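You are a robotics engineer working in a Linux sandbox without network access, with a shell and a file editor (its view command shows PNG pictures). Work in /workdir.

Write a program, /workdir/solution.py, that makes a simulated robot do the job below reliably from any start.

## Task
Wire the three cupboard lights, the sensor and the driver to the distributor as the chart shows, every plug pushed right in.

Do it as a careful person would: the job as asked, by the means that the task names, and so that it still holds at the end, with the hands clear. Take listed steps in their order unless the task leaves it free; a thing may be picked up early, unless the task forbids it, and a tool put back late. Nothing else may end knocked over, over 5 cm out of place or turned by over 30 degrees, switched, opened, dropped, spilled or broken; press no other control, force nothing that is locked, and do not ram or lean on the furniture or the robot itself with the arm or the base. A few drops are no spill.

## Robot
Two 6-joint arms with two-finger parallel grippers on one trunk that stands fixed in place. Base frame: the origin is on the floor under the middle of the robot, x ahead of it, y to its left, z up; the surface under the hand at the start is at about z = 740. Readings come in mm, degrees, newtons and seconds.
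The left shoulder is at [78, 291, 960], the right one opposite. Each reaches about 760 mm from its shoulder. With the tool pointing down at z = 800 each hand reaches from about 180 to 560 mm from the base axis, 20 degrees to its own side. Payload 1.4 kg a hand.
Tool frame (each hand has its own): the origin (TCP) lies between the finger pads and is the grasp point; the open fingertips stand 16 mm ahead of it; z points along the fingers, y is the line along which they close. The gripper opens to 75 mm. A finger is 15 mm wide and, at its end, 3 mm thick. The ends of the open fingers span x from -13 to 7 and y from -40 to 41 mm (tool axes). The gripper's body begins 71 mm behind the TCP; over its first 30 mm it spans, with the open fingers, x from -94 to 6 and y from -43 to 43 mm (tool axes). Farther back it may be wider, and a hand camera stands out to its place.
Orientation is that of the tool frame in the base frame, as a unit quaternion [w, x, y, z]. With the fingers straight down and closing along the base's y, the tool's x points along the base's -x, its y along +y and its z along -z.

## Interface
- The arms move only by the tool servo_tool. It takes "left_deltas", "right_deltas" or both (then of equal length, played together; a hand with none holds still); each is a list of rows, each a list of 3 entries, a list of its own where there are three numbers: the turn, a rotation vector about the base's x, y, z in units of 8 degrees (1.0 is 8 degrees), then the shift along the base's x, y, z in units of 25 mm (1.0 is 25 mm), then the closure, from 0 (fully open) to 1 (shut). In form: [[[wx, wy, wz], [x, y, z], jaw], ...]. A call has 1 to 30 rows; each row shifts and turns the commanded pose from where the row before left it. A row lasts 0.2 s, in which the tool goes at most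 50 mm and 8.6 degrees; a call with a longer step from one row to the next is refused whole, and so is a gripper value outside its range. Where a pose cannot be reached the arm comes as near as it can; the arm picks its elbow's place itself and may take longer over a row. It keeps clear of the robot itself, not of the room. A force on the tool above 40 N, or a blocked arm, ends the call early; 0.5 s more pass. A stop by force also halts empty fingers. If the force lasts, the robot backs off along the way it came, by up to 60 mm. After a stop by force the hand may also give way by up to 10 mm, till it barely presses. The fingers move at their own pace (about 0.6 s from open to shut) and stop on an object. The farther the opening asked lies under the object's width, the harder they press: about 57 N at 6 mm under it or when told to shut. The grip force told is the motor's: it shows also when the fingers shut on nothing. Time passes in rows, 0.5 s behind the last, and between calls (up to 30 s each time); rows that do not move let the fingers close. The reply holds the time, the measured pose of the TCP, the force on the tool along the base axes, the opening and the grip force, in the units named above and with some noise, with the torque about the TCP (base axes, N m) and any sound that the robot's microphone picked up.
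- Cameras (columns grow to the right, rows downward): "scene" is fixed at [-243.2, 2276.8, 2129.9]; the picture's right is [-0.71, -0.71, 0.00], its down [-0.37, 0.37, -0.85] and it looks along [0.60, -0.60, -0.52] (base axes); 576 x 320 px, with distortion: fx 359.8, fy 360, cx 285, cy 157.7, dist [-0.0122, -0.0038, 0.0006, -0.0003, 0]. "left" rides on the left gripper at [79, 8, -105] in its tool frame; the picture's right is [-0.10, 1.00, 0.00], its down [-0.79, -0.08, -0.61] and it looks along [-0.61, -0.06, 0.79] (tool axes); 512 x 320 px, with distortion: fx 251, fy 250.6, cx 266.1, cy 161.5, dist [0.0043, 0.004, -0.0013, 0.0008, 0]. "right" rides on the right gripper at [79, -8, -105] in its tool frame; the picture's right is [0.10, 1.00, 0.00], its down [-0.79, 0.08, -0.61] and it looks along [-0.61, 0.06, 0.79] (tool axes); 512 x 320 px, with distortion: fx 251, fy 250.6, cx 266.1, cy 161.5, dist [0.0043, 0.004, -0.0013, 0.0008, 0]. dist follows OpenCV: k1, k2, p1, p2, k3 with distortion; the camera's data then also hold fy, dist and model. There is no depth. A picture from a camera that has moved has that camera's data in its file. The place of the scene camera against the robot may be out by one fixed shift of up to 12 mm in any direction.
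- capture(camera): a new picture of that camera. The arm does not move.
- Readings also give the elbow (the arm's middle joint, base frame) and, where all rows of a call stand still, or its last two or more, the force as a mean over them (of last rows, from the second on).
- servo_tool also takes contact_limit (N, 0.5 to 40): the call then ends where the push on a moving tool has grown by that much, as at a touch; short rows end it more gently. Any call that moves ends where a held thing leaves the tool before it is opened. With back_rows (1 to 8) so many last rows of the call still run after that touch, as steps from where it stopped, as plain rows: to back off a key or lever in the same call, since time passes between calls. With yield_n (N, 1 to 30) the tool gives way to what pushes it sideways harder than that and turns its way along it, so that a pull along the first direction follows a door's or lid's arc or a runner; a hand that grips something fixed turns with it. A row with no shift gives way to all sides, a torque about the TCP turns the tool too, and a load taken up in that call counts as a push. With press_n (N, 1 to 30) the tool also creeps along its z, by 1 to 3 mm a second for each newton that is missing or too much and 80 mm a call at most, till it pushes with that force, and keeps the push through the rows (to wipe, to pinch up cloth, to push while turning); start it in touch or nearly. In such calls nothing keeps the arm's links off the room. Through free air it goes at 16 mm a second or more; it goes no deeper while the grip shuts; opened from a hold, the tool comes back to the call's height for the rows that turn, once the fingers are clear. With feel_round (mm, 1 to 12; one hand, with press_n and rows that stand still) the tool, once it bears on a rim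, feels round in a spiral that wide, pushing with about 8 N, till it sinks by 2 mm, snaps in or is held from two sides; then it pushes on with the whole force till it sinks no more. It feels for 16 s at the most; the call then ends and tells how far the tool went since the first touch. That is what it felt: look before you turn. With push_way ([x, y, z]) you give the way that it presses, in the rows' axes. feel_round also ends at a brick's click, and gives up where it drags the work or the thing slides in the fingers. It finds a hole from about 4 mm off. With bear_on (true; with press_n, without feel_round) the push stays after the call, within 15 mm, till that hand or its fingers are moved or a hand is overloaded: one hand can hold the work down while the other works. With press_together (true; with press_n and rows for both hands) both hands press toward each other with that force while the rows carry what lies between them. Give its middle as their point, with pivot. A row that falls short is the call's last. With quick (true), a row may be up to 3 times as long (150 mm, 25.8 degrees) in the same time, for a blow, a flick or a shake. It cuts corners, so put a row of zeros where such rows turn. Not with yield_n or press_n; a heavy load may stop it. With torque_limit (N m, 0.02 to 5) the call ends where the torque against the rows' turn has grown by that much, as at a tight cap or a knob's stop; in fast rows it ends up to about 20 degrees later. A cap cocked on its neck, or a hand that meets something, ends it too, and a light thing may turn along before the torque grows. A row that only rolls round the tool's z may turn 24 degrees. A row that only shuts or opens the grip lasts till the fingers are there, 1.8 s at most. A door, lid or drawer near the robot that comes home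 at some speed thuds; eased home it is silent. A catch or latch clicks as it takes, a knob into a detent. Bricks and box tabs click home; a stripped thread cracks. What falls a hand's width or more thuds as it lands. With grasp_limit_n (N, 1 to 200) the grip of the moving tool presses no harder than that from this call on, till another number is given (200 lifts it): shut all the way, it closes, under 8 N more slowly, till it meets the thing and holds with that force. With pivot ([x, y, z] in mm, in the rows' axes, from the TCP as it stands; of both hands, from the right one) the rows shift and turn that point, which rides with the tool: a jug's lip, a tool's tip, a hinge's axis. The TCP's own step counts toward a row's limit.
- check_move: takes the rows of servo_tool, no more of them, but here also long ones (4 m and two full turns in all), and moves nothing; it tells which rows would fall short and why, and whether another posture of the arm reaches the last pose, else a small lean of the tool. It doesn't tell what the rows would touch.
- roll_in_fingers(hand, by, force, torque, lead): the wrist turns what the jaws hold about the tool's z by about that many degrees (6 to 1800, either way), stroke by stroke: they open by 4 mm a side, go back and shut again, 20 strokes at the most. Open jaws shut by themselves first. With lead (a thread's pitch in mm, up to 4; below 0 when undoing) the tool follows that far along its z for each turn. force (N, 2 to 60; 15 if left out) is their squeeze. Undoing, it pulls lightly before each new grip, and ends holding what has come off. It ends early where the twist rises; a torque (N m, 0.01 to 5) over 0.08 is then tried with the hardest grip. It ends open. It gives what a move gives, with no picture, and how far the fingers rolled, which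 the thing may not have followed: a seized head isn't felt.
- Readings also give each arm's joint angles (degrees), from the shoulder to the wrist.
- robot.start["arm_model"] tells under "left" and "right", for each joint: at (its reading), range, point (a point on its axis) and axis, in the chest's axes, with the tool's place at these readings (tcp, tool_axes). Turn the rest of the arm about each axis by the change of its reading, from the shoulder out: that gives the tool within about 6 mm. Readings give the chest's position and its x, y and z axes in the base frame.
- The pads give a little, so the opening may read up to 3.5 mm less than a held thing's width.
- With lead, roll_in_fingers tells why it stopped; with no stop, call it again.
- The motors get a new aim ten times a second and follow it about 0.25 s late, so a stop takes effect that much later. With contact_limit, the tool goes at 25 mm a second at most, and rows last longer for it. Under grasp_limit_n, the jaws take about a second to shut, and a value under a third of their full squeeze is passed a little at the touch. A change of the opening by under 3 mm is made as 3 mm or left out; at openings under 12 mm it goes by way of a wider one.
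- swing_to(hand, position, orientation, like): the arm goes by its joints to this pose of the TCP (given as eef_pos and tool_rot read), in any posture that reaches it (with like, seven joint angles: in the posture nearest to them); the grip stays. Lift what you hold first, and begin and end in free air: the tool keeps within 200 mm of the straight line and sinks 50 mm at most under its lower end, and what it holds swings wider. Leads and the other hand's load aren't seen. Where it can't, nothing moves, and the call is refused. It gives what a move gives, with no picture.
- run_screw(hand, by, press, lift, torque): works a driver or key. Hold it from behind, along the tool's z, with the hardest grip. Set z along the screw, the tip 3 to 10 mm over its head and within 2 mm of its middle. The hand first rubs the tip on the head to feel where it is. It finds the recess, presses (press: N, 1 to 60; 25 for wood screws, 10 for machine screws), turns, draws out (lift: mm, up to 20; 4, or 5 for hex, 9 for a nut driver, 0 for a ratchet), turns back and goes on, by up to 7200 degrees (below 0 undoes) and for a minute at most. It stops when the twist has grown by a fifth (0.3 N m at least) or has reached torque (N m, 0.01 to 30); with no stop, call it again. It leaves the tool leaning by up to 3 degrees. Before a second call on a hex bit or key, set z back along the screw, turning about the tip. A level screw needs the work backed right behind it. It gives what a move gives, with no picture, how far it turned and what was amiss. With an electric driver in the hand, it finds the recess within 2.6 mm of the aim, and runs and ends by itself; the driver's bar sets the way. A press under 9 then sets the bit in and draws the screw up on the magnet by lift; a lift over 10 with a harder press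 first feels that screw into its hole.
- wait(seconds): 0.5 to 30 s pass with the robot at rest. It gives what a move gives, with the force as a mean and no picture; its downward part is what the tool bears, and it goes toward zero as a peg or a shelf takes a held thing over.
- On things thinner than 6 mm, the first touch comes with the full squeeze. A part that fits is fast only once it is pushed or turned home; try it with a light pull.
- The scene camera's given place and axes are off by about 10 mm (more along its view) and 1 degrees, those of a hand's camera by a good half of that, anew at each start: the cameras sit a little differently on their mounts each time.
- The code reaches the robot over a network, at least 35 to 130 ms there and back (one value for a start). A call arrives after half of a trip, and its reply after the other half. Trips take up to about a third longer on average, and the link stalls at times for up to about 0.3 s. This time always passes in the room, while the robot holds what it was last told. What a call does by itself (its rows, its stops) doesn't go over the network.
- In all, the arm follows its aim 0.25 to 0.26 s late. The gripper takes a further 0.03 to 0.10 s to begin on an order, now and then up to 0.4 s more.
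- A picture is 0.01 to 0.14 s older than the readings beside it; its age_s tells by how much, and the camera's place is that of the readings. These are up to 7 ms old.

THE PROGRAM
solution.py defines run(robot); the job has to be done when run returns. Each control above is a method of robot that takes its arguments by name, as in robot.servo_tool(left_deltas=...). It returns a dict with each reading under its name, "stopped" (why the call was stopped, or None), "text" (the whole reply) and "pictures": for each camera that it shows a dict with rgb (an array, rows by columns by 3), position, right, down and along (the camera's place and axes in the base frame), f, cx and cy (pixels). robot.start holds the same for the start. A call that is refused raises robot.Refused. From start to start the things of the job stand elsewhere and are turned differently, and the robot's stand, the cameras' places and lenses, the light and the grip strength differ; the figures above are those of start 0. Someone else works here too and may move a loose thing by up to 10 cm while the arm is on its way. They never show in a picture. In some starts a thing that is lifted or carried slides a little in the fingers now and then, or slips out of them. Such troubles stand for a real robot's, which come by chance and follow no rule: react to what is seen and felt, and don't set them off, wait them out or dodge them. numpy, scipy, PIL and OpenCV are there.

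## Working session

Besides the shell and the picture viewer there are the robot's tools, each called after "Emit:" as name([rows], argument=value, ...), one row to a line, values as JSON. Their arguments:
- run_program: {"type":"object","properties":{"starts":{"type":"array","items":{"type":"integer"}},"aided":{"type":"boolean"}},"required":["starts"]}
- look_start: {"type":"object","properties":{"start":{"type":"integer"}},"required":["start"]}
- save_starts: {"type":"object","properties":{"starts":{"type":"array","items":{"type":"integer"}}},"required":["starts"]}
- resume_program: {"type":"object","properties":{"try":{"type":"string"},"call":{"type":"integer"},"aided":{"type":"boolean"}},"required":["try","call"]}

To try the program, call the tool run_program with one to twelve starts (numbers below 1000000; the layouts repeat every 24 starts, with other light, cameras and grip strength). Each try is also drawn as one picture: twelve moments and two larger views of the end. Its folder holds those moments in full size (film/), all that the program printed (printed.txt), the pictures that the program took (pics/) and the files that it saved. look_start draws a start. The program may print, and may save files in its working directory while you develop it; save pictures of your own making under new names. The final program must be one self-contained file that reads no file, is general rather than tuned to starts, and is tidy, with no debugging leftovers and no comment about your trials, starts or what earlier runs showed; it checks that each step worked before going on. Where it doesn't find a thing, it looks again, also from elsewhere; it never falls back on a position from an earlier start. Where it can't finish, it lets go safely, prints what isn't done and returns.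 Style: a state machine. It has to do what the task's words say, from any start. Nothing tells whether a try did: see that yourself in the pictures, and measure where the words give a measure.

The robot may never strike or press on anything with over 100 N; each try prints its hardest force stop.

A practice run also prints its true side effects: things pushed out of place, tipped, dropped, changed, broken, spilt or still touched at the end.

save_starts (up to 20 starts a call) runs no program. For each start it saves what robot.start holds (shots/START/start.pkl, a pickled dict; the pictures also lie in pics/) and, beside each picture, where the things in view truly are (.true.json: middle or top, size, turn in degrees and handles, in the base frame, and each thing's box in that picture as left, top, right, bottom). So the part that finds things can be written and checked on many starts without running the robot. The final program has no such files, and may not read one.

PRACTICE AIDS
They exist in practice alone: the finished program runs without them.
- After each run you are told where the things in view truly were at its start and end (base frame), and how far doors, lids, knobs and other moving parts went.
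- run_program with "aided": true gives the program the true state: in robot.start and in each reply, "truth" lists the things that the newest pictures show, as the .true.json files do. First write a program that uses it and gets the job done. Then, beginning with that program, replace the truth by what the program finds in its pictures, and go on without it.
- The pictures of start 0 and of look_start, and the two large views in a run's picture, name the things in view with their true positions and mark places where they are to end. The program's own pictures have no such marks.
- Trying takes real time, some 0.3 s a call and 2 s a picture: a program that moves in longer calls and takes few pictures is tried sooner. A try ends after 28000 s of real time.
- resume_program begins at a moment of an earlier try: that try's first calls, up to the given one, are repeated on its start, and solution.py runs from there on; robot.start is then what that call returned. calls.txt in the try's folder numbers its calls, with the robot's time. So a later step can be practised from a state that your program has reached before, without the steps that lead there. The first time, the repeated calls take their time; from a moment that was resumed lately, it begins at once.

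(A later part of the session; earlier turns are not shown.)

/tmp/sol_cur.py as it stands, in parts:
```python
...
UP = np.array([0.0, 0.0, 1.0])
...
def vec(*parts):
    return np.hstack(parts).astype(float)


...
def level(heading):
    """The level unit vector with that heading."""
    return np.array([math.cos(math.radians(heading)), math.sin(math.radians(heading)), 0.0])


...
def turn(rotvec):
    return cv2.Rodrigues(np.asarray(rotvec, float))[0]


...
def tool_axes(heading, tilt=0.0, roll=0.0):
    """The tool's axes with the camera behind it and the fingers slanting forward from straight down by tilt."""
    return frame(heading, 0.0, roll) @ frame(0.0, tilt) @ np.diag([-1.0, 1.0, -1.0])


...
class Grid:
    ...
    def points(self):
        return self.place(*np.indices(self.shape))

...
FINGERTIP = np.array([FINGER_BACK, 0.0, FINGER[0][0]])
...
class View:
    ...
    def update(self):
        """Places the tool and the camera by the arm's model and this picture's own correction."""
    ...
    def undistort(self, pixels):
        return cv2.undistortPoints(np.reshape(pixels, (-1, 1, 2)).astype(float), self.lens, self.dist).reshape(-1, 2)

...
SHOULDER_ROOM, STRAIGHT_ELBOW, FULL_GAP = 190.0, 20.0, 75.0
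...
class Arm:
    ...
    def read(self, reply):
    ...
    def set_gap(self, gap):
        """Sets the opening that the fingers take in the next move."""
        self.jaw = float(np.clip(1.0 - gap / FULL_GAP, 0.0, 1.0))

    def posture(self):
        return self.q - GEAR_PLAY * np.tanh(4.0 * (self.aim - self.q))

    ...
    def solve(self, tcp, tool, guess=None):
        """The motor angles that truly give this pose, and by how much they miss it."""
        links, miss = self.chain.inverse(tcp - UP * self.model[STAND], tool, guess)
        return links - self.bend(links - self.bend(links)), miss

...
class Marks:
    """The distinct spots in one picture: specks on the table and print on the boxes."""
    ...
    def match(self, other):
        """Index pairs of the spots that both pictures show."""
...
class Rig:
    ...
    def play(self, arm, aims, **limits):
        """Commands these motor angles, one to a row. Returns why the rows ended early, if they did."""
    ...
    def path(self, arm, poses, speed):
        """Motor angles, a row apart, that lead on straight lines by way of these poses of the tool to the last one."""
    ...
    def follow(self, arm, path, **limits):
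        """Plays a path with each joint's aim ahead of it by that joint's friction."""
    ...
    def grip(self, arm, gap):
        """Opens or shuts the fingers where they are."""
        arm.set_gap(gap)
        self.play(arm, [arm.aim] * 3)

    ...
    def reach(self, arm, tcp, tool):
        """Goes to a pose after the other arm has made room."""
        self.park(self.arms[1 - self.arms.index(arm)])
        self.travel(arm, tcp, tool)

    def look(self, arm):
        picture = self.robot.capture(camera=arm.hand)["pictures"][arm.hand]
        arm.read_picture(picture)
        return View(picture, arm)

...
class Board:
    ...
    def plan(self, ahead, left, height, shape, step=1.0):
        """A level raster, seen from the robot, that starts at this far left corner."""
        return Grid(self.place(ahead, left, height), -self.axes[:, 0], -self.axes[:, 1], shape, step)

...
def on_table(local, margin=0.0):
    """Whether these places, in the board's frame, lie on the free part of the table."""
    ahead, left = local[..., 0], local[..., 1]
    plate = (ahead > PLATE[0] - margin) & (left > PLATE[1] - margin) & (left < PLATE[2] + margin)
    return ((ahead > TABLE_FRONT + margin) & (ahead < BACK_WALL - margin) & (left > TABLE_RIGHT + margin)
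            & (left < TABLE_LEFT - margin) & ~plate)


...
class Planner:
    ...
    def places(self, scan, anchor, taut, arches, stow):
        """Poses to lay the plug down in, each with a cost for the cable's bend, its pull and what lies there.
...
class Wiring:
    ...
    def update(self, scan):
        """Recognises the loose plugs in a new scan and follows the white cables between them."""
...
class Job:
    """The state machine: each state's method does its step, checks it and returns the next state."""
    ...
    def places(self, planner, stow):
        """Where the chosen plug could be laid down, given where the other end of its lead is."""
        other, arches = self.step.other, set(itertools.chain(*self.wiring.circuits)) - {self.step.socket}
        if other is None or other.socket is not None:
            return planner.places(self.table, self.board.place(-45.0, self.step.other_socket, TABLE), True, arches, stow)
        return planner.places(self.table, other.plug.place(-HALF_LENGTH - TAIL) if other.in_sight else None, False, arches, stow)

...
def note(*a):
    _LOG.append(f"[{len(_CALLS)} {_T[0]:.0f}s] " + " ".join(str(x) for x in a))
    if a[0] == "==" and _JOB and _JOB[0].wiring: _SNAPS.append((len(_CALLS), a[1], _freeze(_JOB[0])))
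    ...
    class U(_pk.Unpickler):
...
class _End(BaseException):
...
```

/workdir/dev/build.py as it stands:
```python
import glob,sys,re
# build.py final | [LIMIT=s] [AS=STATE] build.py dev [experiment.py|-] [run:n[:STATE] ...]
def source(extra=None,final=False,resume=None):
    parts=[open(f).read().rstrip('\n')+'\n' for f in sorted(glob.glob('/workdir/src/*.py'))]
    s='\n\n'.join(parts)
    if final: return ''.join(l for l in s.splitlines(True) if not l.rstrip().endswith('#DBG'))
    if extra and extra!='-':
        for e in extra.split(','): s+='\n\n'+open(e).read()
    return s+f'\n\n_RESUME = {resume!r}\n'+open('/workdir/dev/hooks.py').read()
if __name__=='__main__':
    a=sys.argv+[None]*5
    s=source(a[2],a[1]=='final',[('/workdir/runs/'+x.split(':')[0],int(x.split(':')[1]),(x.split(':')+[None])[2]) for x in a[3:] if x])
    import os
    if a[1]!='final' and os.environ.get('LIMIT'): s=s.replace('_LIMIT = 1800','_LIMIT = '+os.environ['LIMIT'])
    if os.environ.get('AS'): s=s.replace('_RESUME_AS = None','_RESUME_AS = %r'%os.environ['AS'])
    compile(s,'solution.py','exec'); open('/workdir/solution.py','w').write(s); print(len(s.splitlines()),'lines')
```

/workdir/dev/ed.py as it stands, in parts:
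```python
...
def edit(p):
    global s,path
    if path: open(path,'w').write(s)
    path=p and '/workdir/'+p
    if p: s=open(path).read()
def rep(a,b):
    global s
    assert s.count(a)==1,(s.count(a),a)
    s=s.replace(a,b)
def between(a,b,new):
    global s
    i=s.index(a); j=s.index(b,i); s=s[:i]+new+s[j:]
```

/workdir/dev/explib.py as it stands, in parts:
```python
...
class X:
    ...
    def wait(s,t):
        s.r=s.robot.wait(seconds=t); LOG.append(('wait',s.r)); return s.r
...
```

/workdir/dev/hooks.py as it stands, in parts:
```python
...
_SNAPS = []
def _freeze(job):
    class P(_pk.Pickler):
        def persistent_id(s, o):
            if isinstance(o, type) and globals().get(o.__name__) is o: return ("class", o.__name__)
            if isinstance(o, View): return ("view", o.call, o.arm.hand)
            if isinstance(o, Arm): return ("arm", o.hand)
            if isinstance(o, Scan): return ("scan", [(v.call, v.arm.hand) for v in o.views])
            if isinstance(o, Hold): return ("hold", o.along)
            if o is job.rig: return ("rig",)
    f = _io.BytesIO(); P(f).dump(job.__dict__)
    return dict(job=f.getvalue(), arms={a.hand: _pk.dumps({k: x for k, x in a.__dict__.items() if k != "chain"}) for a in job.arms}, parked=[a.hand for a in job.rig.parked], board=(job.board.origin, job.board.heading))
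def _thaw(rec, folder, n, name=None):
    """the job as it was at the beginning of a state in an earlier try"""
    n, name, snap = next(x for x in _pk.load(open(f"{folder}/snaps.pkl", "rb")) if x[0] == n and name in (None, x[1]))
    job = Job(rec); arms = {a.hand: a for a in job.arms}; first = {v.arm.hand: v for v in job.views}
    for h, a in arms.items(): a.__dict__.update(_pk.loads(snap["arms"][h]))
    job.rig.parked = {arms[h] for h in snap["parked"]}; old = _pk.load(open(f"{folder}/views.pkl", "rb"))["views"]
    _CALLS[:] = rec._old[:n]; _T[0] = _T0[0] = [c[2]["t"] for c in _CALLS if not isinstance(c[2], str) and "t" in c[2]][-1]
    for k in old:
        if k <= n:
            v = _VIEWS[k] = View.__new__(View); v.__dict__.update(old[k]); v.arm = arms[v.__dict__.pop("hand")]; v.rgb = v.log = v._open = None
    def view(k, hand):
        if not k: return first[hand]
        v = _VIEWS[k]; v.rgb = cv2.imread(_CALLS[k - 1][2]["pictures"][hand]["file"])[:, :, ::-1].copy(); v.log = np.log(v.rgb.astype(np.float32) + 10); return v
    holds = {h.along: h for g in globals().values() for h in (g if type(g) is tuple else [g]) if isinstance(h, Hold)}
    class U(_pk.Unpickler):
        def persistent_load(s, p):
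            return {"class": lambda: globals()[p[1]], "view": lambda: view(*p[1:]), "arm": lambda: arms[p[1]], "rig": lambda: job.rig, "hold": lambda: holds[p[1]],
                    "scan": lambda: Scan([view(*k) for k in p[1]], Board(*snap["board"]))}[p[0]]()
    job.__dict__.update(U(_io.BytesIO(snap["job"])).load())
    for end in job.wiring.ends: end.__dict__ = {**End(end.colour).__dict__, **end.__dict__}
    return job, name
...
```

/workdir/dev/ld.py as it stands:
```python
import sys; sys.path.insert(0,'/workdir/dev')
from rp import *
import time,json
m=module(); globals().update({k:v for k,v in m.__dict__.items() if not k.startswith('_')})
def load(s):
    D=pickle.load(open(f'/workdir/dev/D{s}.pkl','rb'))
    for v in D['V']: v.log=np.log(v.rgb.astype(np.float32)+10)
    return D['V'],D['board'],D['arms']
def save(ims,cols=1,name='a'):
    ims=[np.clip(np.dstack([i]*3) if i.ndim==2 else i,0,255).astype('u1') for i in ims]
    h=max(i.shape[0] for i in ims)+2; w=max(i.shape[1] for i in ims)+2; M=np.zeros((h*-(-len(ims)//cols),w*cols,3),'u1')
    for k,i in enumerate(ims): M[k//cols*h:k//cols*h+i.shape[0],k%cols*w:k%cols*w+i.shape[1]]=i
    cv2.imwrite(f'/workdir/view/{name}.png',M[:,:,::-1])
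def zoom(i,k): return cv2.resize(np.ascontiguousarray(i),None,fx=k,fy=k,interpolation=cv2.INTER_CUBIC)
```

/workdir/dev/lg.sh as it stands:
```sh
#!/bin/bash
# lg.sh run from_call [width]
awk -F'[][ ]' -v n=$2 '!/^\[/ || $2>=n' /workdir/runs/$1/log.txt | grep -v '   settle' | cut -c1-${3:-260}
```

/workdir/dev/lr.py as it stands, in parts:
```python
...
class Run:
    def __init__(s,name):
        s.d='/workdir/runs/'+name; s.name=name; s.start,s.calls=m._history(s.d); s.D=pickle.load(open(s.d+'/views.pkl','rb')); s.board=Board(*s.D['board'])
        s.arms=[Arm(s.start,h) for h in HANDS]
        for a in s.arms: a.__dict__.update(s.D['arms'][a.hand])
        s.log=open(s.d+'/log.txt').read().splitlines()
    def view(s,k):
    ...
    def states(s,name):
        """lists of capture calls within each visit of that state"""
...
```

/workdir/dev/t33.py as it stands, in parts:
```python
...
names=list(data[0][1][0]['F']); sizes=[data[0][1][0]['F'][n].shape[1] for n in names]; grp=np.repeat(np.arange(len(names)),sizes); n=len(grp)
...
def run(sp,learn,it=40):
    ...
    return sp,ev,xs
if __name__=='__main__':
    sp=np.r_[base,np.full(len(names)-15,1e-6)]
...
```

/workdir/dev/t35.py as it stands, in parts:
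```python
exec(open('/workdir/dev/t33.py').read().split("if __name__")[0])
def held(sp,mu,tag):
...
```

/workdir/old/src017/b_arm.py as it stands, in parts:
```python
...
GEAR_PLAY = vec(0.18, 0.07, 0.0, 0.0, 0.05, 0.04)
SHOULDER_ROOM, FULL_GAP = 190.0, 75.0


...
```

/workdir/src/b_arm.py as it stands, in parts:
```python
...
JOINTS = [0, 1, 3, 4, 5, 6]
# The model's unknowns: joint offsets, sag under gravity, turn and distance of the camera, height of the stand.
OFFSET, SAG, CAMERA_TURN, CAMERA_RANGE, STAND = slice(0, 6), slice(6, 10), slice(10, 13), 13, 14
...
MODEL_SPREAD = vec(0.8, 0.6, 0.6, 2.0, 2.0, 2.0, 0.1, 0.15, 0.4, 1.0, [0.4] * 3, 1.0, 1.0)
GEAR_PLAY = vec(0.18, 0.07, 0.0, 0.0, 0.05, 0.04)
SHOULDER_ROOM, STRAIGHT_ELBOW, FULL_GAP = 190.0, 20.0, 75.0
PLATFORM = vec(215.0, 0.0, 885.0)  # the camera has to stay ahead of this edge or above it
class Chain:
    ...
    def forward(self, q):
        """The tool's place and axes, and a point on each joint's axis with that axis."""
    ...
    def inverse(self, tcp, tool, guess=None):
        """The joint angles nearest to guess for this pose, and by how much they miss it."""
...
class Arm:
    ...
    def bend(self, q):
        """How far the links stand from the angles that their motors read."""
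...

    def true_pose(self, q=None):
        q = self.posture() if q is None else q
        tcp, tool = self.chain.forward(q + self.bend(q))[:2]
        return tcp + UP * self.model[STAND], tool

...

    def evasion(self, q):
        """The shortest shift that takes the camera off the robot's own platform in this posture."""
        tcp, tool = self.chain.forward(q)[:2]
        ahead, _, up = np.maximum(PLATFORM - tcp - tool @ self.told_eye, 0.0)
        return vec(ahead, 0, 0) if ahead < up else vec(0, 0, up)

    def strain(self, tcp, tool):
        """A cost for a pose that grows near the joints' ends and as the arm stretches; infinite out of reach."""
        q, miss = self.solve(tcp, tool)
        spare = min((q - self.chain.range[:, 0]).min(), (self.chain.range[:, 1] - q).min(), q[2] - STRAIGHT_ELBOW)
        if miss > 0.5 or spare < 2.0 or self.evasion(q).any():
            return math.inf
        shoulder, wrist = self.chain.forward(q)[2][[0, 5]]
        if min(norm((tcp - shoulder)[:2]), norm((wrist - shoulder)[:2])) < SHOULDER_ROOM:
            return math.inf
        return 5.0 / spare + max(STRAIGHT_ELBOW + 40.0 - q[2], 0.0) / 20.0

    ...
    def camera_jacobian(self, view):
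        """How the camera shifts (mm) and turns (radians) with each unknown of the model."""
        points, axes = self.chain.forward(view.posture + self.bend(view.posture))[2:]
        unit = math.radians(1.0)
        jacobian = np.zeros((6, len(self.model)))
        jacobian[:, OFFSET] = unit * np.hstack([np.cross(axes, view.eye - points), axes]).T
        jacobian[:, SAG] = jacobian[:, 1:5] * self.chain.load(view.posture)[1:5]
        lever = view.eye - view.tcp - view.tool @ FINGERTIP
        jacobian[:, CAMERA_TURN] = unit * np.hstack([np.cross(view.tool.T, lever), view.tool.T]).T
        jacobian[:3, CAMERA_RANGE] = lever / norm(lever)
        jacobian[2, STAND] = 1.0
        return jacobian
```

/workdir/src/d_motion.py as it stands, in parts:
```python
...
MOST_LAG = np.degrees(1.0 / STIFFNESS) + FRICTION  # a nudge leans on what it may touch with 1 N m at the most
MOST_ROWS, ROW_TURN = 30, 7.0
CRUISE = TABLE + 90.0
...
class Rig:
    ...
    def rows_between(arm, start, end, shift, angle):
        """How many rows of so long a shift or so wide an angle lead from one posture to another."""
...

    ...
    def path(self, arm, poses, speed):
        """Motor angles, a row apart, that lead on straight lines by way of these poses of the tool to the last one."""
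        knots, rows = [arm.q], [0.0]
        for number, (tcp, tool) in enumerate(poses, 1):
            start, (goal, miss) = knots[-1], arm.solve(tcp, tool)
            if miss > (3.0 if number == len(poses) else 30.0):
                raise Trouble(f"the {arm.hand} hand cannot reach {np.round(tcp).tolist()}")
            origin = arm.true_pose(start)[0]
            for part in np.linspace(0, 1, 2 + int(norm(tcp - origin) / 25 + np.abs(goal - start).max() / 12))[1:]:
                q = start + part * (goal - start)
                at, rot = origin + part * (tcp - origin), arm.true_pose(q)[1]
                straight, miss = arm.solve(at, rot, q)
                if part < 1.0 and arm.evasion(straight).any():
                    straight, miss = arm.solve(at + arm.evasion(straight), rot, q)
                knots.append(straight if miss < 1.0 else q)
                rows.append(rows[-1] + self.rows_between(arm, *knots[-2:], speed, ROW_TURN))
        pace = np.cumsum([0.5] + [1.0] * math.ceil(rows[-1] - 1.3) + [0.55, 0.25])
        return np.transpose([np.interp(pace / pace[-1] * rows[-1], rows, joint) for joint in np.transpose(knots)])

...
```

View /workdir/view/a.png

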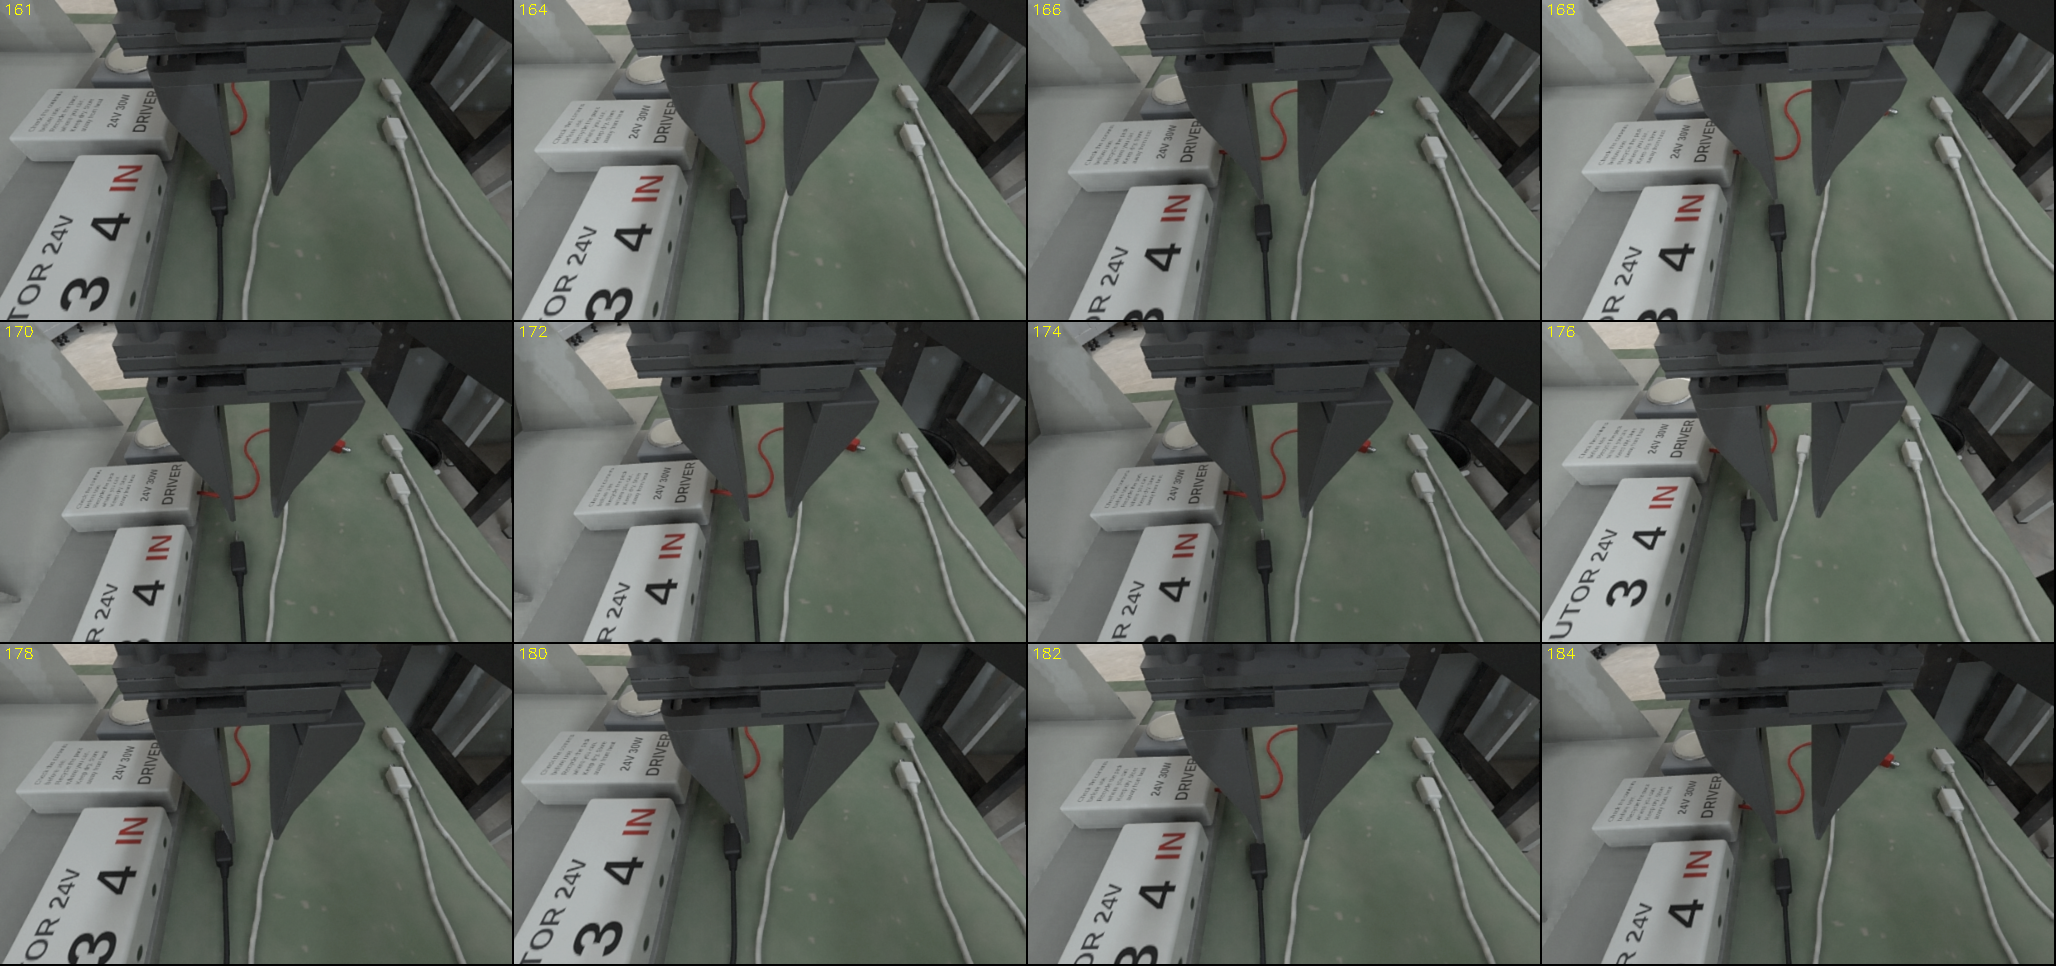

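```bash
cd /workdir
cat > dev/exp_ring.py <<'EOF'
def _inspect(self):
    rig, end, arm = self.rig, self.end, self.plan.grip.arm
    arm.set_gap(0.0)
    tool = tool_axes(-48.0, 3.0)
    def at_elbow(e):
        best = min(((abs(arm.solve(vec(78, 291, 0) + r * level(-52.0) + 835 * UP, tool)[0][2] - e), r) for r in range(250, 600, 2)))
        return vec(78, 291, 0) + best[1] * level(-52.0) + 835 * UP
    rig.reach(arm, at_elbow(90), tool); rig.robot.wait(seconds=2.0)
    def go(e, pace):
        q0, q1 = arm.q, arm.solve(at_elbow(e), tool)[0]
        p = rig.path(arm, [(at_elbow(e), tool)], 2.0)
        s = np.r_[0, np.cumsum(np.abs(np.diff(p[:, 2])))]
        n = max(1, round(s[-1] / pace)); p = np.transpose([np.interp(np.linspace(0, s[-1], n + 1)[1:], s, j) for j in p.T])
        t0 = _T[0]; rig.follow(arm, p); note("go", round(q0[2]), e, pace, "rows", n, "took", round(_T[0] - t0, 1))
        v = rig.look(arm)
        for k in range(2):
            rig.play(arm, [arm.aim] * 2); v = rig.look(arm)
        rig.robot.wait(seconds=1.0)
    for e, pace in ((120, 15), (90, 15), (60, 15), (90, 15), (60, 5), (45, 15), (60, 15), (45, 3), (30, 3), (45, 3), (30, 8), (45, 8), (30, 1.5), (60, 5), (30, 5), (90, 10), (45, 8)):
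        go(e, pace)
    raise _End()
Job.inspect = _inspect
EOF
cat > dev/t37.py <<'EOF'
"""t37 RUN BASE from: pose errors of views against the survey of BASE"""
exec(open('/workdir/dev/lr.py').read())
np.set_printoptions(precision=1,suppress=True,linewidth=200)
from scipy.optimize import least_squares
R=Run(sys.argv[1]); R0=Run(sys.argv[2]); notes={int(l[1:].split()[0]):l for l in R.log if '] go' in l}
sv=[Marks(R0.view(k)) for k in R0.states('SURVEY')[0]]
for k in [k for k in R.D['views'] if k>int(sys.argv[3])]:
    if k-1 in notes: print(notes[k-1])
    v=R.view(k); M=Marks(v); P=[];U=[]
    for o in sv:
        for a,b in M.match(o):
            if M.on_table[a]: P.append(o.places[b]); U.append(v.undistort(M.pixels[a])[0])
    if len(P)<8: print('    ',k,'few'); continue
    P=np.array(P);U=np.array(U); tip=v.tcp+v.tool@FINGERTIP
    def res(x):
        sp=turn(np.radians(x[3:])); eye=tip+x[:3]+sp@(v.eye-tip); l=(P-eye)@(sp@v.axes); return np.r_[(250*(l[:,:2]/l[:,2:]-U)).ravel(),x[:3]/10,x[3:]/3]
    r=least_squares(res,np.zeros(6),loss='soft_l1',f_scale=.7); print('    ',k,len(P),v.posture[1:4].round(1),'d',r.x[:3],'rot',r.x[3:])
EOF
python3 dev/build.py dev dev/exp_ring.py 025_start103:157:INSPECT
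```

```text
2233 lines
```

Emit:
resume_program(try="025_start103", call=157)

```text
start 103: the program ran to its end; ended at 354 s after 122 calls; force stops 0; side effects: none; picture: runs/027_start103/film.png
truly, at the start (base frame, mm): white lead middle [261.0, 41.0, 742.0]; white plug middle [261.0, 277.0, 746.0], turned -84.0 degrees; white plug middle [263.0, -195.0, 746.0], turned 80.0 degrees; white lead middle [302.0, 104.0, 742.0]; white plug middle [322.0, 340.0, 746.0], turned -104.0 degrees; white plug middle [283.0, -131.0, 746.0], turned 66.0 degrees; white lead middle [431.0, 89.0, 742.0]; white plug middle [468.0, 322.0, 746.0], turned -138.0 degrees; white plug middle [393.0, -144.0, 746.0], turned 53.0 degrees; black lead middle [470.0, 94.0, 743.0]; black plug middle [469.0, 248.0, 746.0], turned -179.0 degrees; black plug middle [473.0, -60.0, 746.0], turned 159.0 degrees; red lead middle [420.0, -190.0, 747.0]; red plug middle [330.0, -206.0, 746.0], turned 47.0 degrees; blue rag middle [38.0, -629.0, 843.0], its own corners [[143.0, -509.0, 843.0], [-75.0, -523.0, 844.0], [-62.0, -742.0, 843.0], [155.0, -729.0, 844.0]], 100% lying open; wiring chart middle [713.0, 293.0, 872.0], turned -88.0 degrees
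truly, at the end (base frame, mm): white lead middle [261.0, 41.0, 742.0]; white plug middle [263.0, -195.0, 746.0], turned 80.0 degrees; white lead middle [302.0, 104.0, 742.0]; white plug middle [322.0, 340.0, 746.0], turned -104.0 degrees; white plug middle [283.0, -131.0, 746.0], turned 66.0 degrees; white lead middle [431.0, 89.0, 742.0]; white plug middle [468.0, 322.0, 746.0], turned -138.0 degrees; white plug middle [393.0, -144.0, 746.0], turned 53.0 degrees; black lead middle [452.0, 90.0, 743.0]; black plug middle [445.0, -63.0, 746.0], turned 88.0 degrees; red lead middle [420.0, -190.0, 747.0]; red plug middle [330.0, -206.0, 746.0], turned 47.0 degrees; blue rag middle [38.0, -629.0, 843.0], its own corners [[143.0, -509.0, 843.0], [-75.0, -523.0, 844.0], [-62.0, -742.0, 843.0], [155.0, -729.0, 844.0]], 100% lying open; manifold leaflet middle [709.0, -160.0, 873.0], turned 90.0 degrees
dev time limit
```

```bash
cd /workdir; python3 dev/t37.py 027_start103 025_start103 157; tail -3 runs/027_start103/log.txt
```

```text
[161 253s] go 90 120 15 rows 2 took 2.1
     162 201 [ 16.  119.9  37.4] d [-1.1  1.5 -1.8] rot [ 0.6 -0.1  0.2]
     164 169 [ 16.  119.9  37.4] d [-1.3  1.3 -2.1] rot [ 0.6 -0.2  0. ]
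     166 215 [ 16.  119.9  37.4] d [-1.2  1.1 -2.3] rot [ 0.7 -0.2  0. ]
[168 259s] go 120 90 15 rows 2 took 2.1
     169 185 [35.5 89.4 47.5] d [ 0.6  0.6 -0.1] rot [0.4 0.1 0. ]
     171 191 [35.5 89.4 47.4] d [-0.   0.8 -0.7] rot [ 0.4 -0.2  0.1]
     173 201 [35.5 89.4 47.4] d [0.5 1.3 0.3] rot [ 0.2  0.2 -0.1]
[175 264s] go 89 60 15 rows 2 took 1.7
     176 122 [53.  58.2 60.9] d [ 1.3  0.5 -0. ] rot [-0.  -0.3  0.1]
     178 112 [53.  58.2 60.9] d [1.6 0.8 0.8] rot [0.3 0.2 0.1]
     180 126 [53.  58.2 60.9] d [1.2 1.  0.8] rot [ 0.2 -0.1  0.3]
[182 270s] go 58 90 15 rows 2 took 1.7
     183 189 [35.3 90.6 46.9] d [ 1.1  1.5 -0.2] rot [0.6 0.2 0.2]
     185 193 [35.3 90.6 46.9] d [ 0.9  1.7 -0.1] rot [0.4 0.1 0.1]
     187 155 [35.3 90.6 46.9] d [1.2 1.5 0.1] rot [0.4 0.3 0.2]
[189 277s] go 91 60 5 rows 6 took 2.6
     190 155 [51.  61.7 59.6] d [2.4 1.2 0. ] rot [0.2 0.2 0.2]
     192 118 [51.  61.7 59.5] d [ 2.2  1.6 -0. ] rot [0.1 0.1 0.3]
     194 126 [51.  61.7 59.5] d [2.7 1.2 0.2] rot [0.3 0.4 0.3]
[196 282s] go 62 45 15 rows 1 took 1.5
     197 77 [59.7 45.7 66.6] d [0.9 1.1 0.4] rot [ 0.1 -0.3  0.1]
     199 97 [59.8 45.6 66.8] d [0.9 0.9 0.3] rot [ 0.2 -0.2  0.1]
     201 90 [59.8 45.7 66.7] d [1.3 1.  0. ] rot [0.  0.1 0.1]
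[203 287s] go 46 60 15 rows 1 took 1.5
     204 129 [53.9 57.8 61.2] d [0.2 0.4 0.7] rot [ 0.4 -0.   0.1]
     206 110 [53.9 57.8 61.2] d [0.7 0.2 0.2] rot [0.2 0.2 0. ]
     208 134 [53.9 57.8 61.2] d [0.6 0.3 0.4] rot [0.2 0.1 0. ]
[210 293s] go 58 45 3 rows 4 took 2.1
     211 111 [58.5 47.2 66.2] d [0.4 0.7 0.3] rot [ 0.1 -0.5  0. ]
     213 121 [58.5 47.2 66.2] d [ 1.3  0.9 -0. ] rot [0.  0.1 0.2]
     215 111 [58.5 47.2 66.2] d [ 0.7  1.  -0.3] rot [-0.1 -0.4  0. ]
[217 300s] go 47 30 3 rows 6 took 2.6
     218 100 [66.9 31.6 73.4] d [-1.3  2.4  0.5] rot [ 0.  -0.3  0.1]
     220 87 [67.  31.6 73.4] d [-1.6  2.6  0.4] rot [-0.1 -0.5  0.1]
     222 84 [66.9 31.6 73.4] d [-1.4  2.6  0.2] rot [-0.1 -0.4  0.1]
[224 306s] go 32 45 3 rows 4 took 2.2
     225 121 [60.5 44.4 67.5] d [0.1 0.6 0.8] rot [-0.1 -0.3  0.1]
     227 73 [60.5 44.7 67.4] d [1.  1.2 0.6] rot [0.1 0.4 0.1]
     229 106 [60.4 44.8 67.4] d [-0.4  1.2  0.8] rot [-0.  -0.5  0.2]
[231 312s] go 45 30 8 rows 2 took 2.1
     232 82 [67.3 30.6 74.4] d [-3.7  5.  -3.4] rot [ 0.7  0.4 -0. ]
     234 76 [67.2 30.6 74.3] d [-1.4  2.4  0.7] rot [0.2 0.1 0. ]
     236 87 [67.2 30.6 74.3] d [-2.5  2.3  0.7] rot [ 0.2 -0.7  0. ]
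[238 317s] go 31 45 8 rows 2 took 1.8
     239 84 [60.1 45.1 67.2] d [ 7.9 -8.8 12.3] rot [-2.  -1.9  0.1]
     241 69 [60.1 45.7 67. ] d [ 0.6  0.6 -0.1] rot [ 0.   0.6 -0.2]
     243 106 [60.1 45.7 67. ] d [-0.5  0.7 -0.2] rot [-0.1 -0.4 -0. ]
[245 325s] go 46 30 1.5 rows 11 took 3.5
     246 91 [67.7 29.8 74.8] d [-2.7  2.8  0.5] rot [ 0.2 -0.3  0.1]
     248 86 [67.7 29.8 74.8] d [-2.4  2.9  0.2] rot [ 0.2 -0.2  0. ]
     250 89 [67.7 29.8 74.8] d [-2.9  3.1 -0.2] rot [-0.1 -0.7 -0. ]
[252 331s] go 30 60 5 rows 6 took 2.5
     253 139 [53.  58.8 60.7] d [ 1.6 -1.3  1.4] rot [-0.1 -0.1 -0. ]
     255 115 [52.9 59.2 60.7] d [-0.6 -0.1  0.5] rot [ 0.3 -0.4  0.1]
     257 124 [52.9 59.3 60.7] d [ 0.3 -0.4  0.2] rot [0.5 0.1 0. ]
[259 338s] go 59 30 5 rows 6 took 2.8
     260 114 [67.6 30.2 74.6] d [-3.3  4.7 -2.1] rot [0.6 0.1 0.1]
     262 75 [67.6 30.2 74.6] d [-1.6  2.9 -0.2] rot [-0.  -0.2  0.1]
     264 86 [67.6 30.2 74.6] d [-2.   3.   0.3] rot [ 0.  -0.4  0.1]
[266 344s] go 30 90 10 rows 6 took 2.5
     267 142 [35.8 89.3 47.2] d [  9.5 -10.3   8.3] rot [-1.7 -1.6 -0.1]
     269 161 [35.8 89.9 47.2] d [0.1 0.8 0.4] rot [ 0.1  0.1 -0.1]
     271 188 [35.8 89.9 47.2] d [-0.1  0.7 -0.5] rot [ 0.2  0.1 -0.1]
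[273 350s] go 90 45 8 rows 6 took 2.6
     274 108 [59.  46.8 66.2] d [0.9 1.2 0.1] rot [ 0.  -0.4  0.2]
     276 107 [59.  46.8 66.2] d [0.9 1.3 0.7] rot [ 0.1 -0.2  0.2]
     278 90 [59.  46.8 66.2] d [ 1.3  1.4 -0.1] rot [-0.1 -0.1  0.1]
[273 350s] go 90 45 8 rows 6 took 2.6
[279 354s] TIME LIMIT
[279 354s] cpu 14.679845036
```

```bash
cd /workdir
cat > /tmp/x.py <<'EOF'
exec(open('/workdir/dev/t33.py').read().split("if __name__")[0])
B=[(A[k],y[k]) for (A,y),(nm,rows) in zip(B,data) for k in [np.array([r['q'][2]>48 for r in rows])]]
sp=np.r_[base,np.full(len(names)-15,1e-6)]; act=np.zeros(len(names),bool)
sp[[0,1,2,12,13]]=[.9,.8,.5,1,2]; sp[14]=1e-6; sp[6:10]=[.2,.2,.5,1]
for k,v in (('tilt0',1.),('shift0',2.)): sp[names.index(k)]=v
sp,ev,xs=run(sp,act,8); xs=np.array(xs)
for i in np.flatnonzero(sp>1e-3):
    a=np.r_[xs[:,:n][:,grp==i],xs[:,n:2*n][:,grp==i]]; print(names[i],'L',a[:12].mean(0),'R',a[12:].mean(0),'sd',a[:12].std(0),a[12:].std(0))
EOF
python3 /tmp/x.py; sed -n 1,60p src/a_geometry.py; cat dev/ed.py
```

```text
base0 L [-0.32] R [0.06] sd [0.79] [1.]
base1 L [0.84] R [0.71] sd [0.23] [0.31]
base2 L [-0.09] R [0.03] sd [0.23] [0.36]
base3 L [-0.22] R [-0.68] sd [2.28] [1.47]
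base4 L [-0.95] R [0.03] sd [1.14] [1.26]
base5 L [-0.52] R [0.67] sd [2.97] [2.37]
base6 L [-0.11] R [-0.11] sd [0.02] [0.03]
base7 L [-0.12] R [-0.09] sd [0.06] [0.06]
base8 L [-0.14] R [-0.07] sd [0.21] [0.19]
base9 L [-0.24] R [-0.02] sd [0.5] [0.45]
base10 L [-0.02] R [-0.01] sd [0.41] [0.33]
base11 L [0.1] R [0.25] sd [0.3] [0.37]
base12 L [-0.48] R [0.35] sd [0.96] [0.87]
base13 L [-1.6] R [-1.05] sd [0.88] [0.94]
tilt0 L [ 0.96 -0.13] R [-0.96  0.1 ] sd [0.25 0.11] [0.43 0.14]
shift0 L [-1.01 -0.11  0.98] R [-1.01  0.1  -0.97] sd [1.68 0.87 1.66] [1.68 0.87 1.53]
"""Wires three cupboard lights, a sensor and a driver to a distributor, as the chart behind them shows."""

import collections
import enum
import functools
import itertools
import math

import cv2
import numpy as np
from scipy import ndimage, optimize, sparse
from scipy.sparse import csgraph

# ----------------------------------------------------------------------------------------------------------------
# Geometry and pictures (mm; angles in degrees unless they are rotation vectors)
# ----------------------------------------------------------------------------------------------------------------

TABLE = 740.0
UP = np.array([0.0, 0.0, 1.0])
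HANDS = ("left", "right")


def vec(*parts):
    return np.hstack(parts).astype(float)


def norm(v, axis=None):
    return np.linalg.norm(v, axis=axis)


def wrap(angle):
    return (angle + 180.0) % 360.0 - 180.0


def heading_of(v):
    return math.degrees(math.atan2(v[1], v[0]))


def level(heading):
    """The level unit vector with that heading."""
    return np.array([math.cos(math.radians(heading)), math.sin(math.radians(heading)), 0.0])


def skew(v):
    v = np.asarray(v, float)
    m = np.zeros(v.shape[:-1] + (3, 3))
    m[..., 0, 1], m[..., 0, 2], m[..., 1, 2] = -v[..., 2], v[..., 1], -v[..., 0]
    return m - np.swapaxes(m, -1, -2)


def turn(rotvec):
    return cv2.Rodrigues(np.asarray(rotvec, float))[0]


def rotvec_of(rot):
    sine = 0.5 * np.array([rot[2, 1] - rot[1, 2], rot[0, 2] - rot[2, 0], rot[1, 0] - rot[0, 1]])
    if np.trace(rot) > 2.9:
        return sine * (1.0 + sine @ sine / 6.0)
    return cv2.Rodrigues(rot)[0].ravel()

path=None
def edit(p):
    global s,path
    if path: open(path,'w').write(s)
    path=p and '/workdir/'+p
    if p: s=open(path).read()
def rep(a,b):
    global s
    assert s.count(a)==1,(s.count(a),a)
    s=s.replace(a,b)
def between(a,b,new):
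    global s
    i=s.index(a); j=s.index(b,i); s=s[:i]+new+s[j:]
```

```bash
cd /workdir; cp -r src old/src025; python3 - <<'EOF'
exec(open('/workdir/dev/ed.py').read())
edit('src/b_arm.py')
between("# The model's unknowns","GEAR_PLAY =",'''# The model's unknowns: joint offsets, sag under gravity, turn and distance of the camera, shift and lean of the mount.
OFFSET, SAG, CAMERA_TURN, CAMERA_RANGE = slice(0, 6), slice(6, 10), slice(10, 13), 13
SHIFT, LEAN = slice(14, 17), slice(17, 19)
MODEL_MEAN = vec(0.0, 0.1, 0.25, np.zeros(3), 0.2, 0.0, 1.9, 3.4, np.zeros(3), 0.4, 0.0, 0.0, 0.3, 0.0, -0.95)
MODEL_SPREAD = vec(0.9, 0.4, 0.4, 2.0, 2.0, 2.5, 0.1, 0.15, 0.4, 0.8, 0.4, 0.4, 1.0, 1.1, [2.0] * 3, 0.2, 0.4)
''')
rep("SHOULDER_ROOM, STRAIGHT_ELBOW, FULL_GAP = 190.0, 20.0, 75.0","SHOULDER_ROOM, FULL_GAP = 190.0, 75.0\nSTRAIGHT_ELBOW, SLOW_ELBOW = 32.0, 50.0  # the links do not follow the motor beyond the one, and trail it beyond the other")
between("    def true_pose(","    def evasion(",'''    def mount(self):
        """The turn and the shift that take the arm from where it is told to stand to where it does."""
        lean, foot = turn(np.radians(vec(self.model[LEAN], 0.0))), self.chain.points[0]
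        return lean, foot - lean @ foot + self.model[SHIFT]

    def true_pose(self, q=None):
        q = self.posture() if q is None else q
        (tcp, tool), (lean, shift) = self.chain.forward(q + self.bend(q))[:2], self.mount()
        return lean @ tcp + shift, lean @ tool

    def solve(self, tcp, tool, guess=None):
        """The motor angles that truly give this pose, and by how much they miss it."""
        lean, shift = self.mount()
        links, miss = self.chain.inverse((tcp - shift) @ lean, lean.T @ tool, guess)
        return links - self.bend(links - self.bend(links)), miss

''')
rep("max(STRAIGHT_ELBOW + 40.0 - q[2], 0.0) / 20.0","max(SLOW_ELBOW + 10.0 - q[2], 0.0) / 20.0")
rep("        jacobian[2, STAND] = 1.0\n","""        jacobian[:3, SHIFT] = np.eye(3)
        jacobian[:, LEAN] = unit * np.hstack([np.cross(np.eye(2, 3), view.eye - points[0]), np.eye(2, 3)]).T
""")
edit('src/d_motion.py')
rep("MOST_ROWS, ROW_TURN = 30, 7.0","MOST_ROWS, ROW_TURN, ELBOW_TURN = 30, 7.0, 3.0")
rep("""                rows.append(rows[-1] + self.rows_between(arm, *knots[-2:], speed, ROW_TURN))
""","""                stretch = abs(min(knots[-1][2], SLOW_ELBOW) - min(knots[-2][2], SLOW_ELBOW))
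                rows.append(rows[-1] + max(self.rows_between(arm, *knots[-2:], speed, ROW_TURN), stretch / ELBOW_TURN))
""")
edit('dev/hooks.py')
rep("    for h, a in arms.items(): a.__dict__.update(_pk.loads(snap[\"arms\"][h]))\n","    for h, a in arms.items(): a.__dict__.update(_pk.loads(snap[\"arms\"][h])); a.model = _long(a.model)\n")
rep("def _freeze(job):","def _long(m): return m if len(m) > 15 else vec(m[:14], 0, 0, m[14], 0, 0)\ndef _freeze(job):")
edit('dev/lr.py')
rep("a.__dict__.update(s.D['arms'][a.hand])","a.__dict__.update(s.D['arms'][a.hand]); a.model=m._long(a.model)")
edit(None)
EOF
grep -n "STAND\|LEAN\b\|SHIFT" src/*.py | grep -v b_arm; dev/lg.sh 025_start107 0 200 | grep -v 'lamp\|digit\|margin\|  push\|shove\|eased\|offsets\|down \[\|shut \[\|== \(CHOOSE\|INSPECT\|SCAN\|PICK\|GAUGE\|RECOVER\)\|scan \(red\|black\|white\)' | head -120
```

```text
src/f_chart.py:5:CHART_FOOT, CHART_LEAN = 138.0, 33.0
src/f_chart.py:39:    up = board.axes @ frame(0.0, 90.0 - CHART_LEAN)[:, 0]
[0 0s] == SURVEY
[11 11s] tips [[188.4, 134.0], [333.1, 123.0]] [-3.59  2.02  2.59] [np.float64(0.46), np.float64(0.46)]
[22 24s] tips [[200.1, 135.5], [342.3, 146.8]] [ 3.26 -2.1   5.28] [np.float64(0.03), np.float64(0.03)]
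[22 24s] board [ 495.25 -330.93    0.  ] -45.0 0.69334084
[66 90s] board [ 494.77 -331.24    0.  ] -45.55 [-0.12 -0.57 -0.01  0.29] 79 68 0.47
[66 90s] board [ 494.77 -331.25    0.  ] -45.54 [ 0.   -0.    0.    0.29] 79 68 0.47
[66 90s] board [ 494.77 -331.25    0.  ] -45.54 [-0.    0.   -0.    0.29] 79 68 0.46
[66 90s] survey [999, 1683] 68 [ 0.55 -0.76 -0.03 -1.   -0.96  1.18  0.29  0.09  1.75  4.38 -0.73 -0.43 -0.46  1.09  0.79] [-0.7  -0.53  0.63  1.14  1.24 -1.5   0.15 -0.04  1.96  4.09 -0.14  0.16  0.5
[66 90s] == CHART
[68 93s] chart {297.0: '3', 213.0: '1', -223.0: '4'}
[71 101s] chart {297.0: '3', 213.0: '1', -223.0: '4'}
[87 124s] plan black [-70.  -6.] -136 to 80.0 right cost 2.9 z [-0.17  0.   -0.98] rev  along -3 roll 0.0 goal ([-56.0, 110.0], -56)
[90 135s] inspect [(array([1.95, 1.11, 0.  ]), 1.5, 1.41, 1.39)]
[90 135s] plan black [-69.  -8.] -135 to 80.0 right cost 3.0 z [-0.17  0.   -0.98] rev  along -3 roll 0.0 goal ([-56.0, 110.0], -55)
[97 147s] == LAY
[117 184s] plan white [ -21. -114.] -135 to 48.0 right cost 6.3 z [-0.17  0.24 -0.96] rev  along -3 roll 0.0 goal ([-68.0, -107.0], -100)
[120 195s] inspect [(array([-0.62,  0.5 ,  0.  ]), 0.0, 1.66, 1.26)]
[120 195s] plan white [ -20. -114.] -135 to 48.0 right cost 8.1 z [-0.17  0.24 -0.96] rev  along -3 roll 0.0 goal ([-128.0, -127.0], -100)
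[127 207s] == LAY
[131 220s] plan white [-127. -126.] -100 to 48.0 right cost 0.5 z [ 0.44  0.   -0.9 ]   along -3 roll 0 goal None
[133 227s] inspect [(array([ 5.35, -3.94,  0.  ]), -17.6, 2.22, 1.51)]
[133 227s] plan white [-127. -133.] -118 to 48.0 right cost 1.6 z [ 0.17  0.   -0.98]   along -3 roll 0 goal None
[147 253s] in hand -8.0 2.75 0.31 0.55 11.8 | -5.684062838081734 0.0 12.42620334377166 -0.984107102737539 0.0 0.17757592838424574 0.0 1.0 0.0 -0.17757592838424574 0.0 -0.984107102737539
[147 253s] == INSERT
[155 265s] probe [0.0, 0.8] (0.0, 0)
[212 354s] TROUBLE CHOOSE no hand can take the black plug
[227 377s] plan white [ -90. -151.] -135 to -16.0 right cost 3.9 z [-0.17  0.   -0.98] rev  along -3 roll 0.0 goal ([-117.0, -164.0], -100)
[229 383s] inspect [(array([0.44, 1.06, 0.  ]), 1.5, 2.11, 1.45)]
[229 383s] plan white [ -89. -151.] -134 to -16.0 right cost 3.8 z [-0.17  0.   -0.98] rev  along -3 roll 0.0 goal ([-117.0, -164.0], -99)
[235 395s] == LAY
[239 404s] plan white [-115. -163.] -98 to -16.0 right cost 0.4 z [ 0.44  0.   -0.9 ]   along -3 roll 0 goal None
[241 411s] inspect [(array([ 2.71, -0.2 ,  0.  ]), -13.7, 2.18, 1.46)]
[241 411s] plan white [-114. -165.] -112 to -16.0 right cost 0.7 z [ 0.44  0.   -0.9 ]   along -3 roll 0 goal None
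[252 433s] in hand -4.0 2.25 0.5 0.96 11.8 | -9.074268012439934 0.0 13.349109026249332 -0.8965079299964104 -0.0 0.4430276870056219 0.0 1.0 0.0 -0.4430276870056219 0.0 -0.8965079299964104
[252 433s] == INSERT
[259 444s] probe [0.0, 0.8] (0.0, 0)
[298 501s] plan white [-149.  384.] 36 to -48.0 right cost 9.9 z [ 0.67  0.   -0.74]   along -35 roll 0.0 goal ([-189.0, 304.0], 36)
[301 511s] inspect [(array([-2.53, -8.24,  0.  ]), 1.5, 1.64, 0.45)]
[301 511s] plan white [-141.  381.] 38 to -48.0 right cost 9.9 z [ 0.67  0.   -0.74]   along -35 roll 0.0 goal ([-181.0, 301.0], 38)
[312 529s] == LAY
[316 542s] plan white [-179.  301.] 38 to -48.0 right cost 0.8 z [ 0.56  0.   -0.83]   along -3 roll 0 goal None
[319 545s] inspect [(array([ 3. , -4.6,  0. ]), -6.1, 1.91, 0.99)]
[319 545s] plan white [-174.  303.] 32 to -48.0 right cost 0.9 z [ 0.56  0.   -0.83]   along -3 roll 0 goal None
[332 577s] in hand -5.0 1.5 0.46 0.91 11.8 | -13.50221712530293 0.0 13.31938179594683 -0.8352286931647209 -0.0 0.5499027460509288 0.0 1.0 0.0 -0.5499027460509288 0.0 -0.8352286931647209
[332 577s] == INSERT
[338 586s] probe [0.0, 0.8] (0.0, 0)
[377 645s] plan red [-131. -261.] 101 to -80.0 right cost 5.2 z [-0.17  0.24 -0.96]   along -7 roll 0.0 goal ([-56.0, -110.0], -39)
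[379 654s] inspect [(array([-5.88,  3.55,  0.  ]), 1.5, 1.42, 1.05)]
[379 654s] plan red [-128. -267.] 103 to -80.0 right cost 6.1 z [ 0.17  0.24 -0.96] rev  along -3 roll 0.0 goal ([-46.0, -110.0], 53)
[387 673s] == LAY
[407 709s] plan white [-185. -220.] -83 to -223.0 left cost 8.1 z [ 0.67 -0.18 -0.72]   along -7 roll 0.0 goal ([-185.0, -160.0], -83)
[407 709s] plan white [-185. -220.] -83 to -223.0 left cost 8.1 z [ 0.67 -0.18 -0.72]   along -7 roll 0.0 goal ([-185.0, -160.0], -83)
[408 717s] TROUBLE PICK the left arm was stopped: out of reach
[411 721s] TROUBLE SCAN the left arm was stopped: out of reach
[429 746s] plan white [-186. -220.] -83 to -223.0 left cost 10.7 z [ 0.67 -0.18 -0.72]   along -7 roll 0.0 goal ([-176.0, -143.0], -63)
[429 746s] plan white [-186. -220.] -83 to -223.0 left cost 10.7 z [ 0.67 -0.18 -0.72]   along -7 roll 0.0 goal ([-176.0, -143.0], -63)
[443 774s] == LAY
[447 786s] plan white [-178. -146.] -63 to -223.0 right cost 0.8 z [ 0.31  0.   -0.95]   along -3 roll 0 goal None
[450 794s] inspect [(array([ 2.65, -1.85,  0.  ]), -2.2, 2.12, 1.19)]
[450 794s] plan white [-176. -149.] -65 to -223.0 right cost 0.8 z [ 0.31  0.   -0.95]   along -3 roll 0 goal None
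[460 812s] in hand 1.0 -5.0 0.03 0.99 12.2 | -7.554679213079724 0.0 13.232677190172756 -0.9511930890434526 -0.0 0.3085963501987257 0.0 1.0 0.0 -0.3085963501987257 0.0 -0.9511930890434526
[460 812s] == INSERT
[469 824s] probe [0.0, 0.8] (0.0, 0)
[492 861s] plan black [-63. 333.] 7 to 139.0 right cost 4.3 z [ 0.67  0.18 -0.72]   along -3 roll 0.0 goal ([-46.0, 139.0], -43)
[496 873s] inspect [(array([-1.18, -1.37,  0.  ]), -6.0, 1.05, 0.48)]
[496 873s] plan black [-62. 331.] 1 to 139.0 right cost 4.3 z [ 0.67  0.18 -0.72]   along -3 roll 0.0 goal ([-46.0, 139.0], -49)
[504 887s] == LAY
[521 921s] plan white [-34. 309.] 56 to 213.0 right cost 12.8 z [ 0.5  -0.21 -0.84]   along -35 roll 0.0 goal ([-74.0, 229.0], 56)
[525 934s] inspect [(array([-4.65, -3.52,  0.  ]), 2.5, 1.76, 0.26)]
[525 934s] TROUBLE INSPECT no hand can take the white plug
[543 961s] plan white [-32. 310.] 58 to 213.0 right cost 14.2 z [ 0.5  -0.21 -0.84]   along -35 roll 0.0 goal ([-73.0, 232.0], 38)
[547 974s] inspect [(array([-2.73, -1.3 ,  0.  ]), 1.0, 1.65, 0.24)]
[547 974s] TROUBLE INSPECT no hand can take the white plug
[565 1001s] plan white [-34. 311.] 58 to 213.0 right cost 13.9 z [ 0.5  -0.21 -0.84]   along -35 roll 0.0 goal ([-74.0, 231.0], 58)
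[569 1014s] inspect [(array([-4.74, -3.39,  0.  ]), 1.0, 1.79, 0.25)]
[569 1014s] TROUBLE INSPECT no hand can take the white plug
[585 1039s] plan white [-33. 309.] 58 to 213.0 right cost 13.3 z [ 0.5  -0.21 -0.84]   along -35 roll 0.0 goal ([-73.0, 229.0], 58)
[589 1052s] inspect [(array([-3.44, -2.55,  0.  ]), 1.5, 1.69, 0.39)]
[589 1052s] TROUBLE INSPECT no hand can take the white plug
[607 1079s] TROUBLE CHOOSE no hand can take the white plug
[622 1103s] TROUBLE CHOOSE no hand can take the white plug
[623 1107s] == FINISH
[624 1108s] cpu 104.162275892
```

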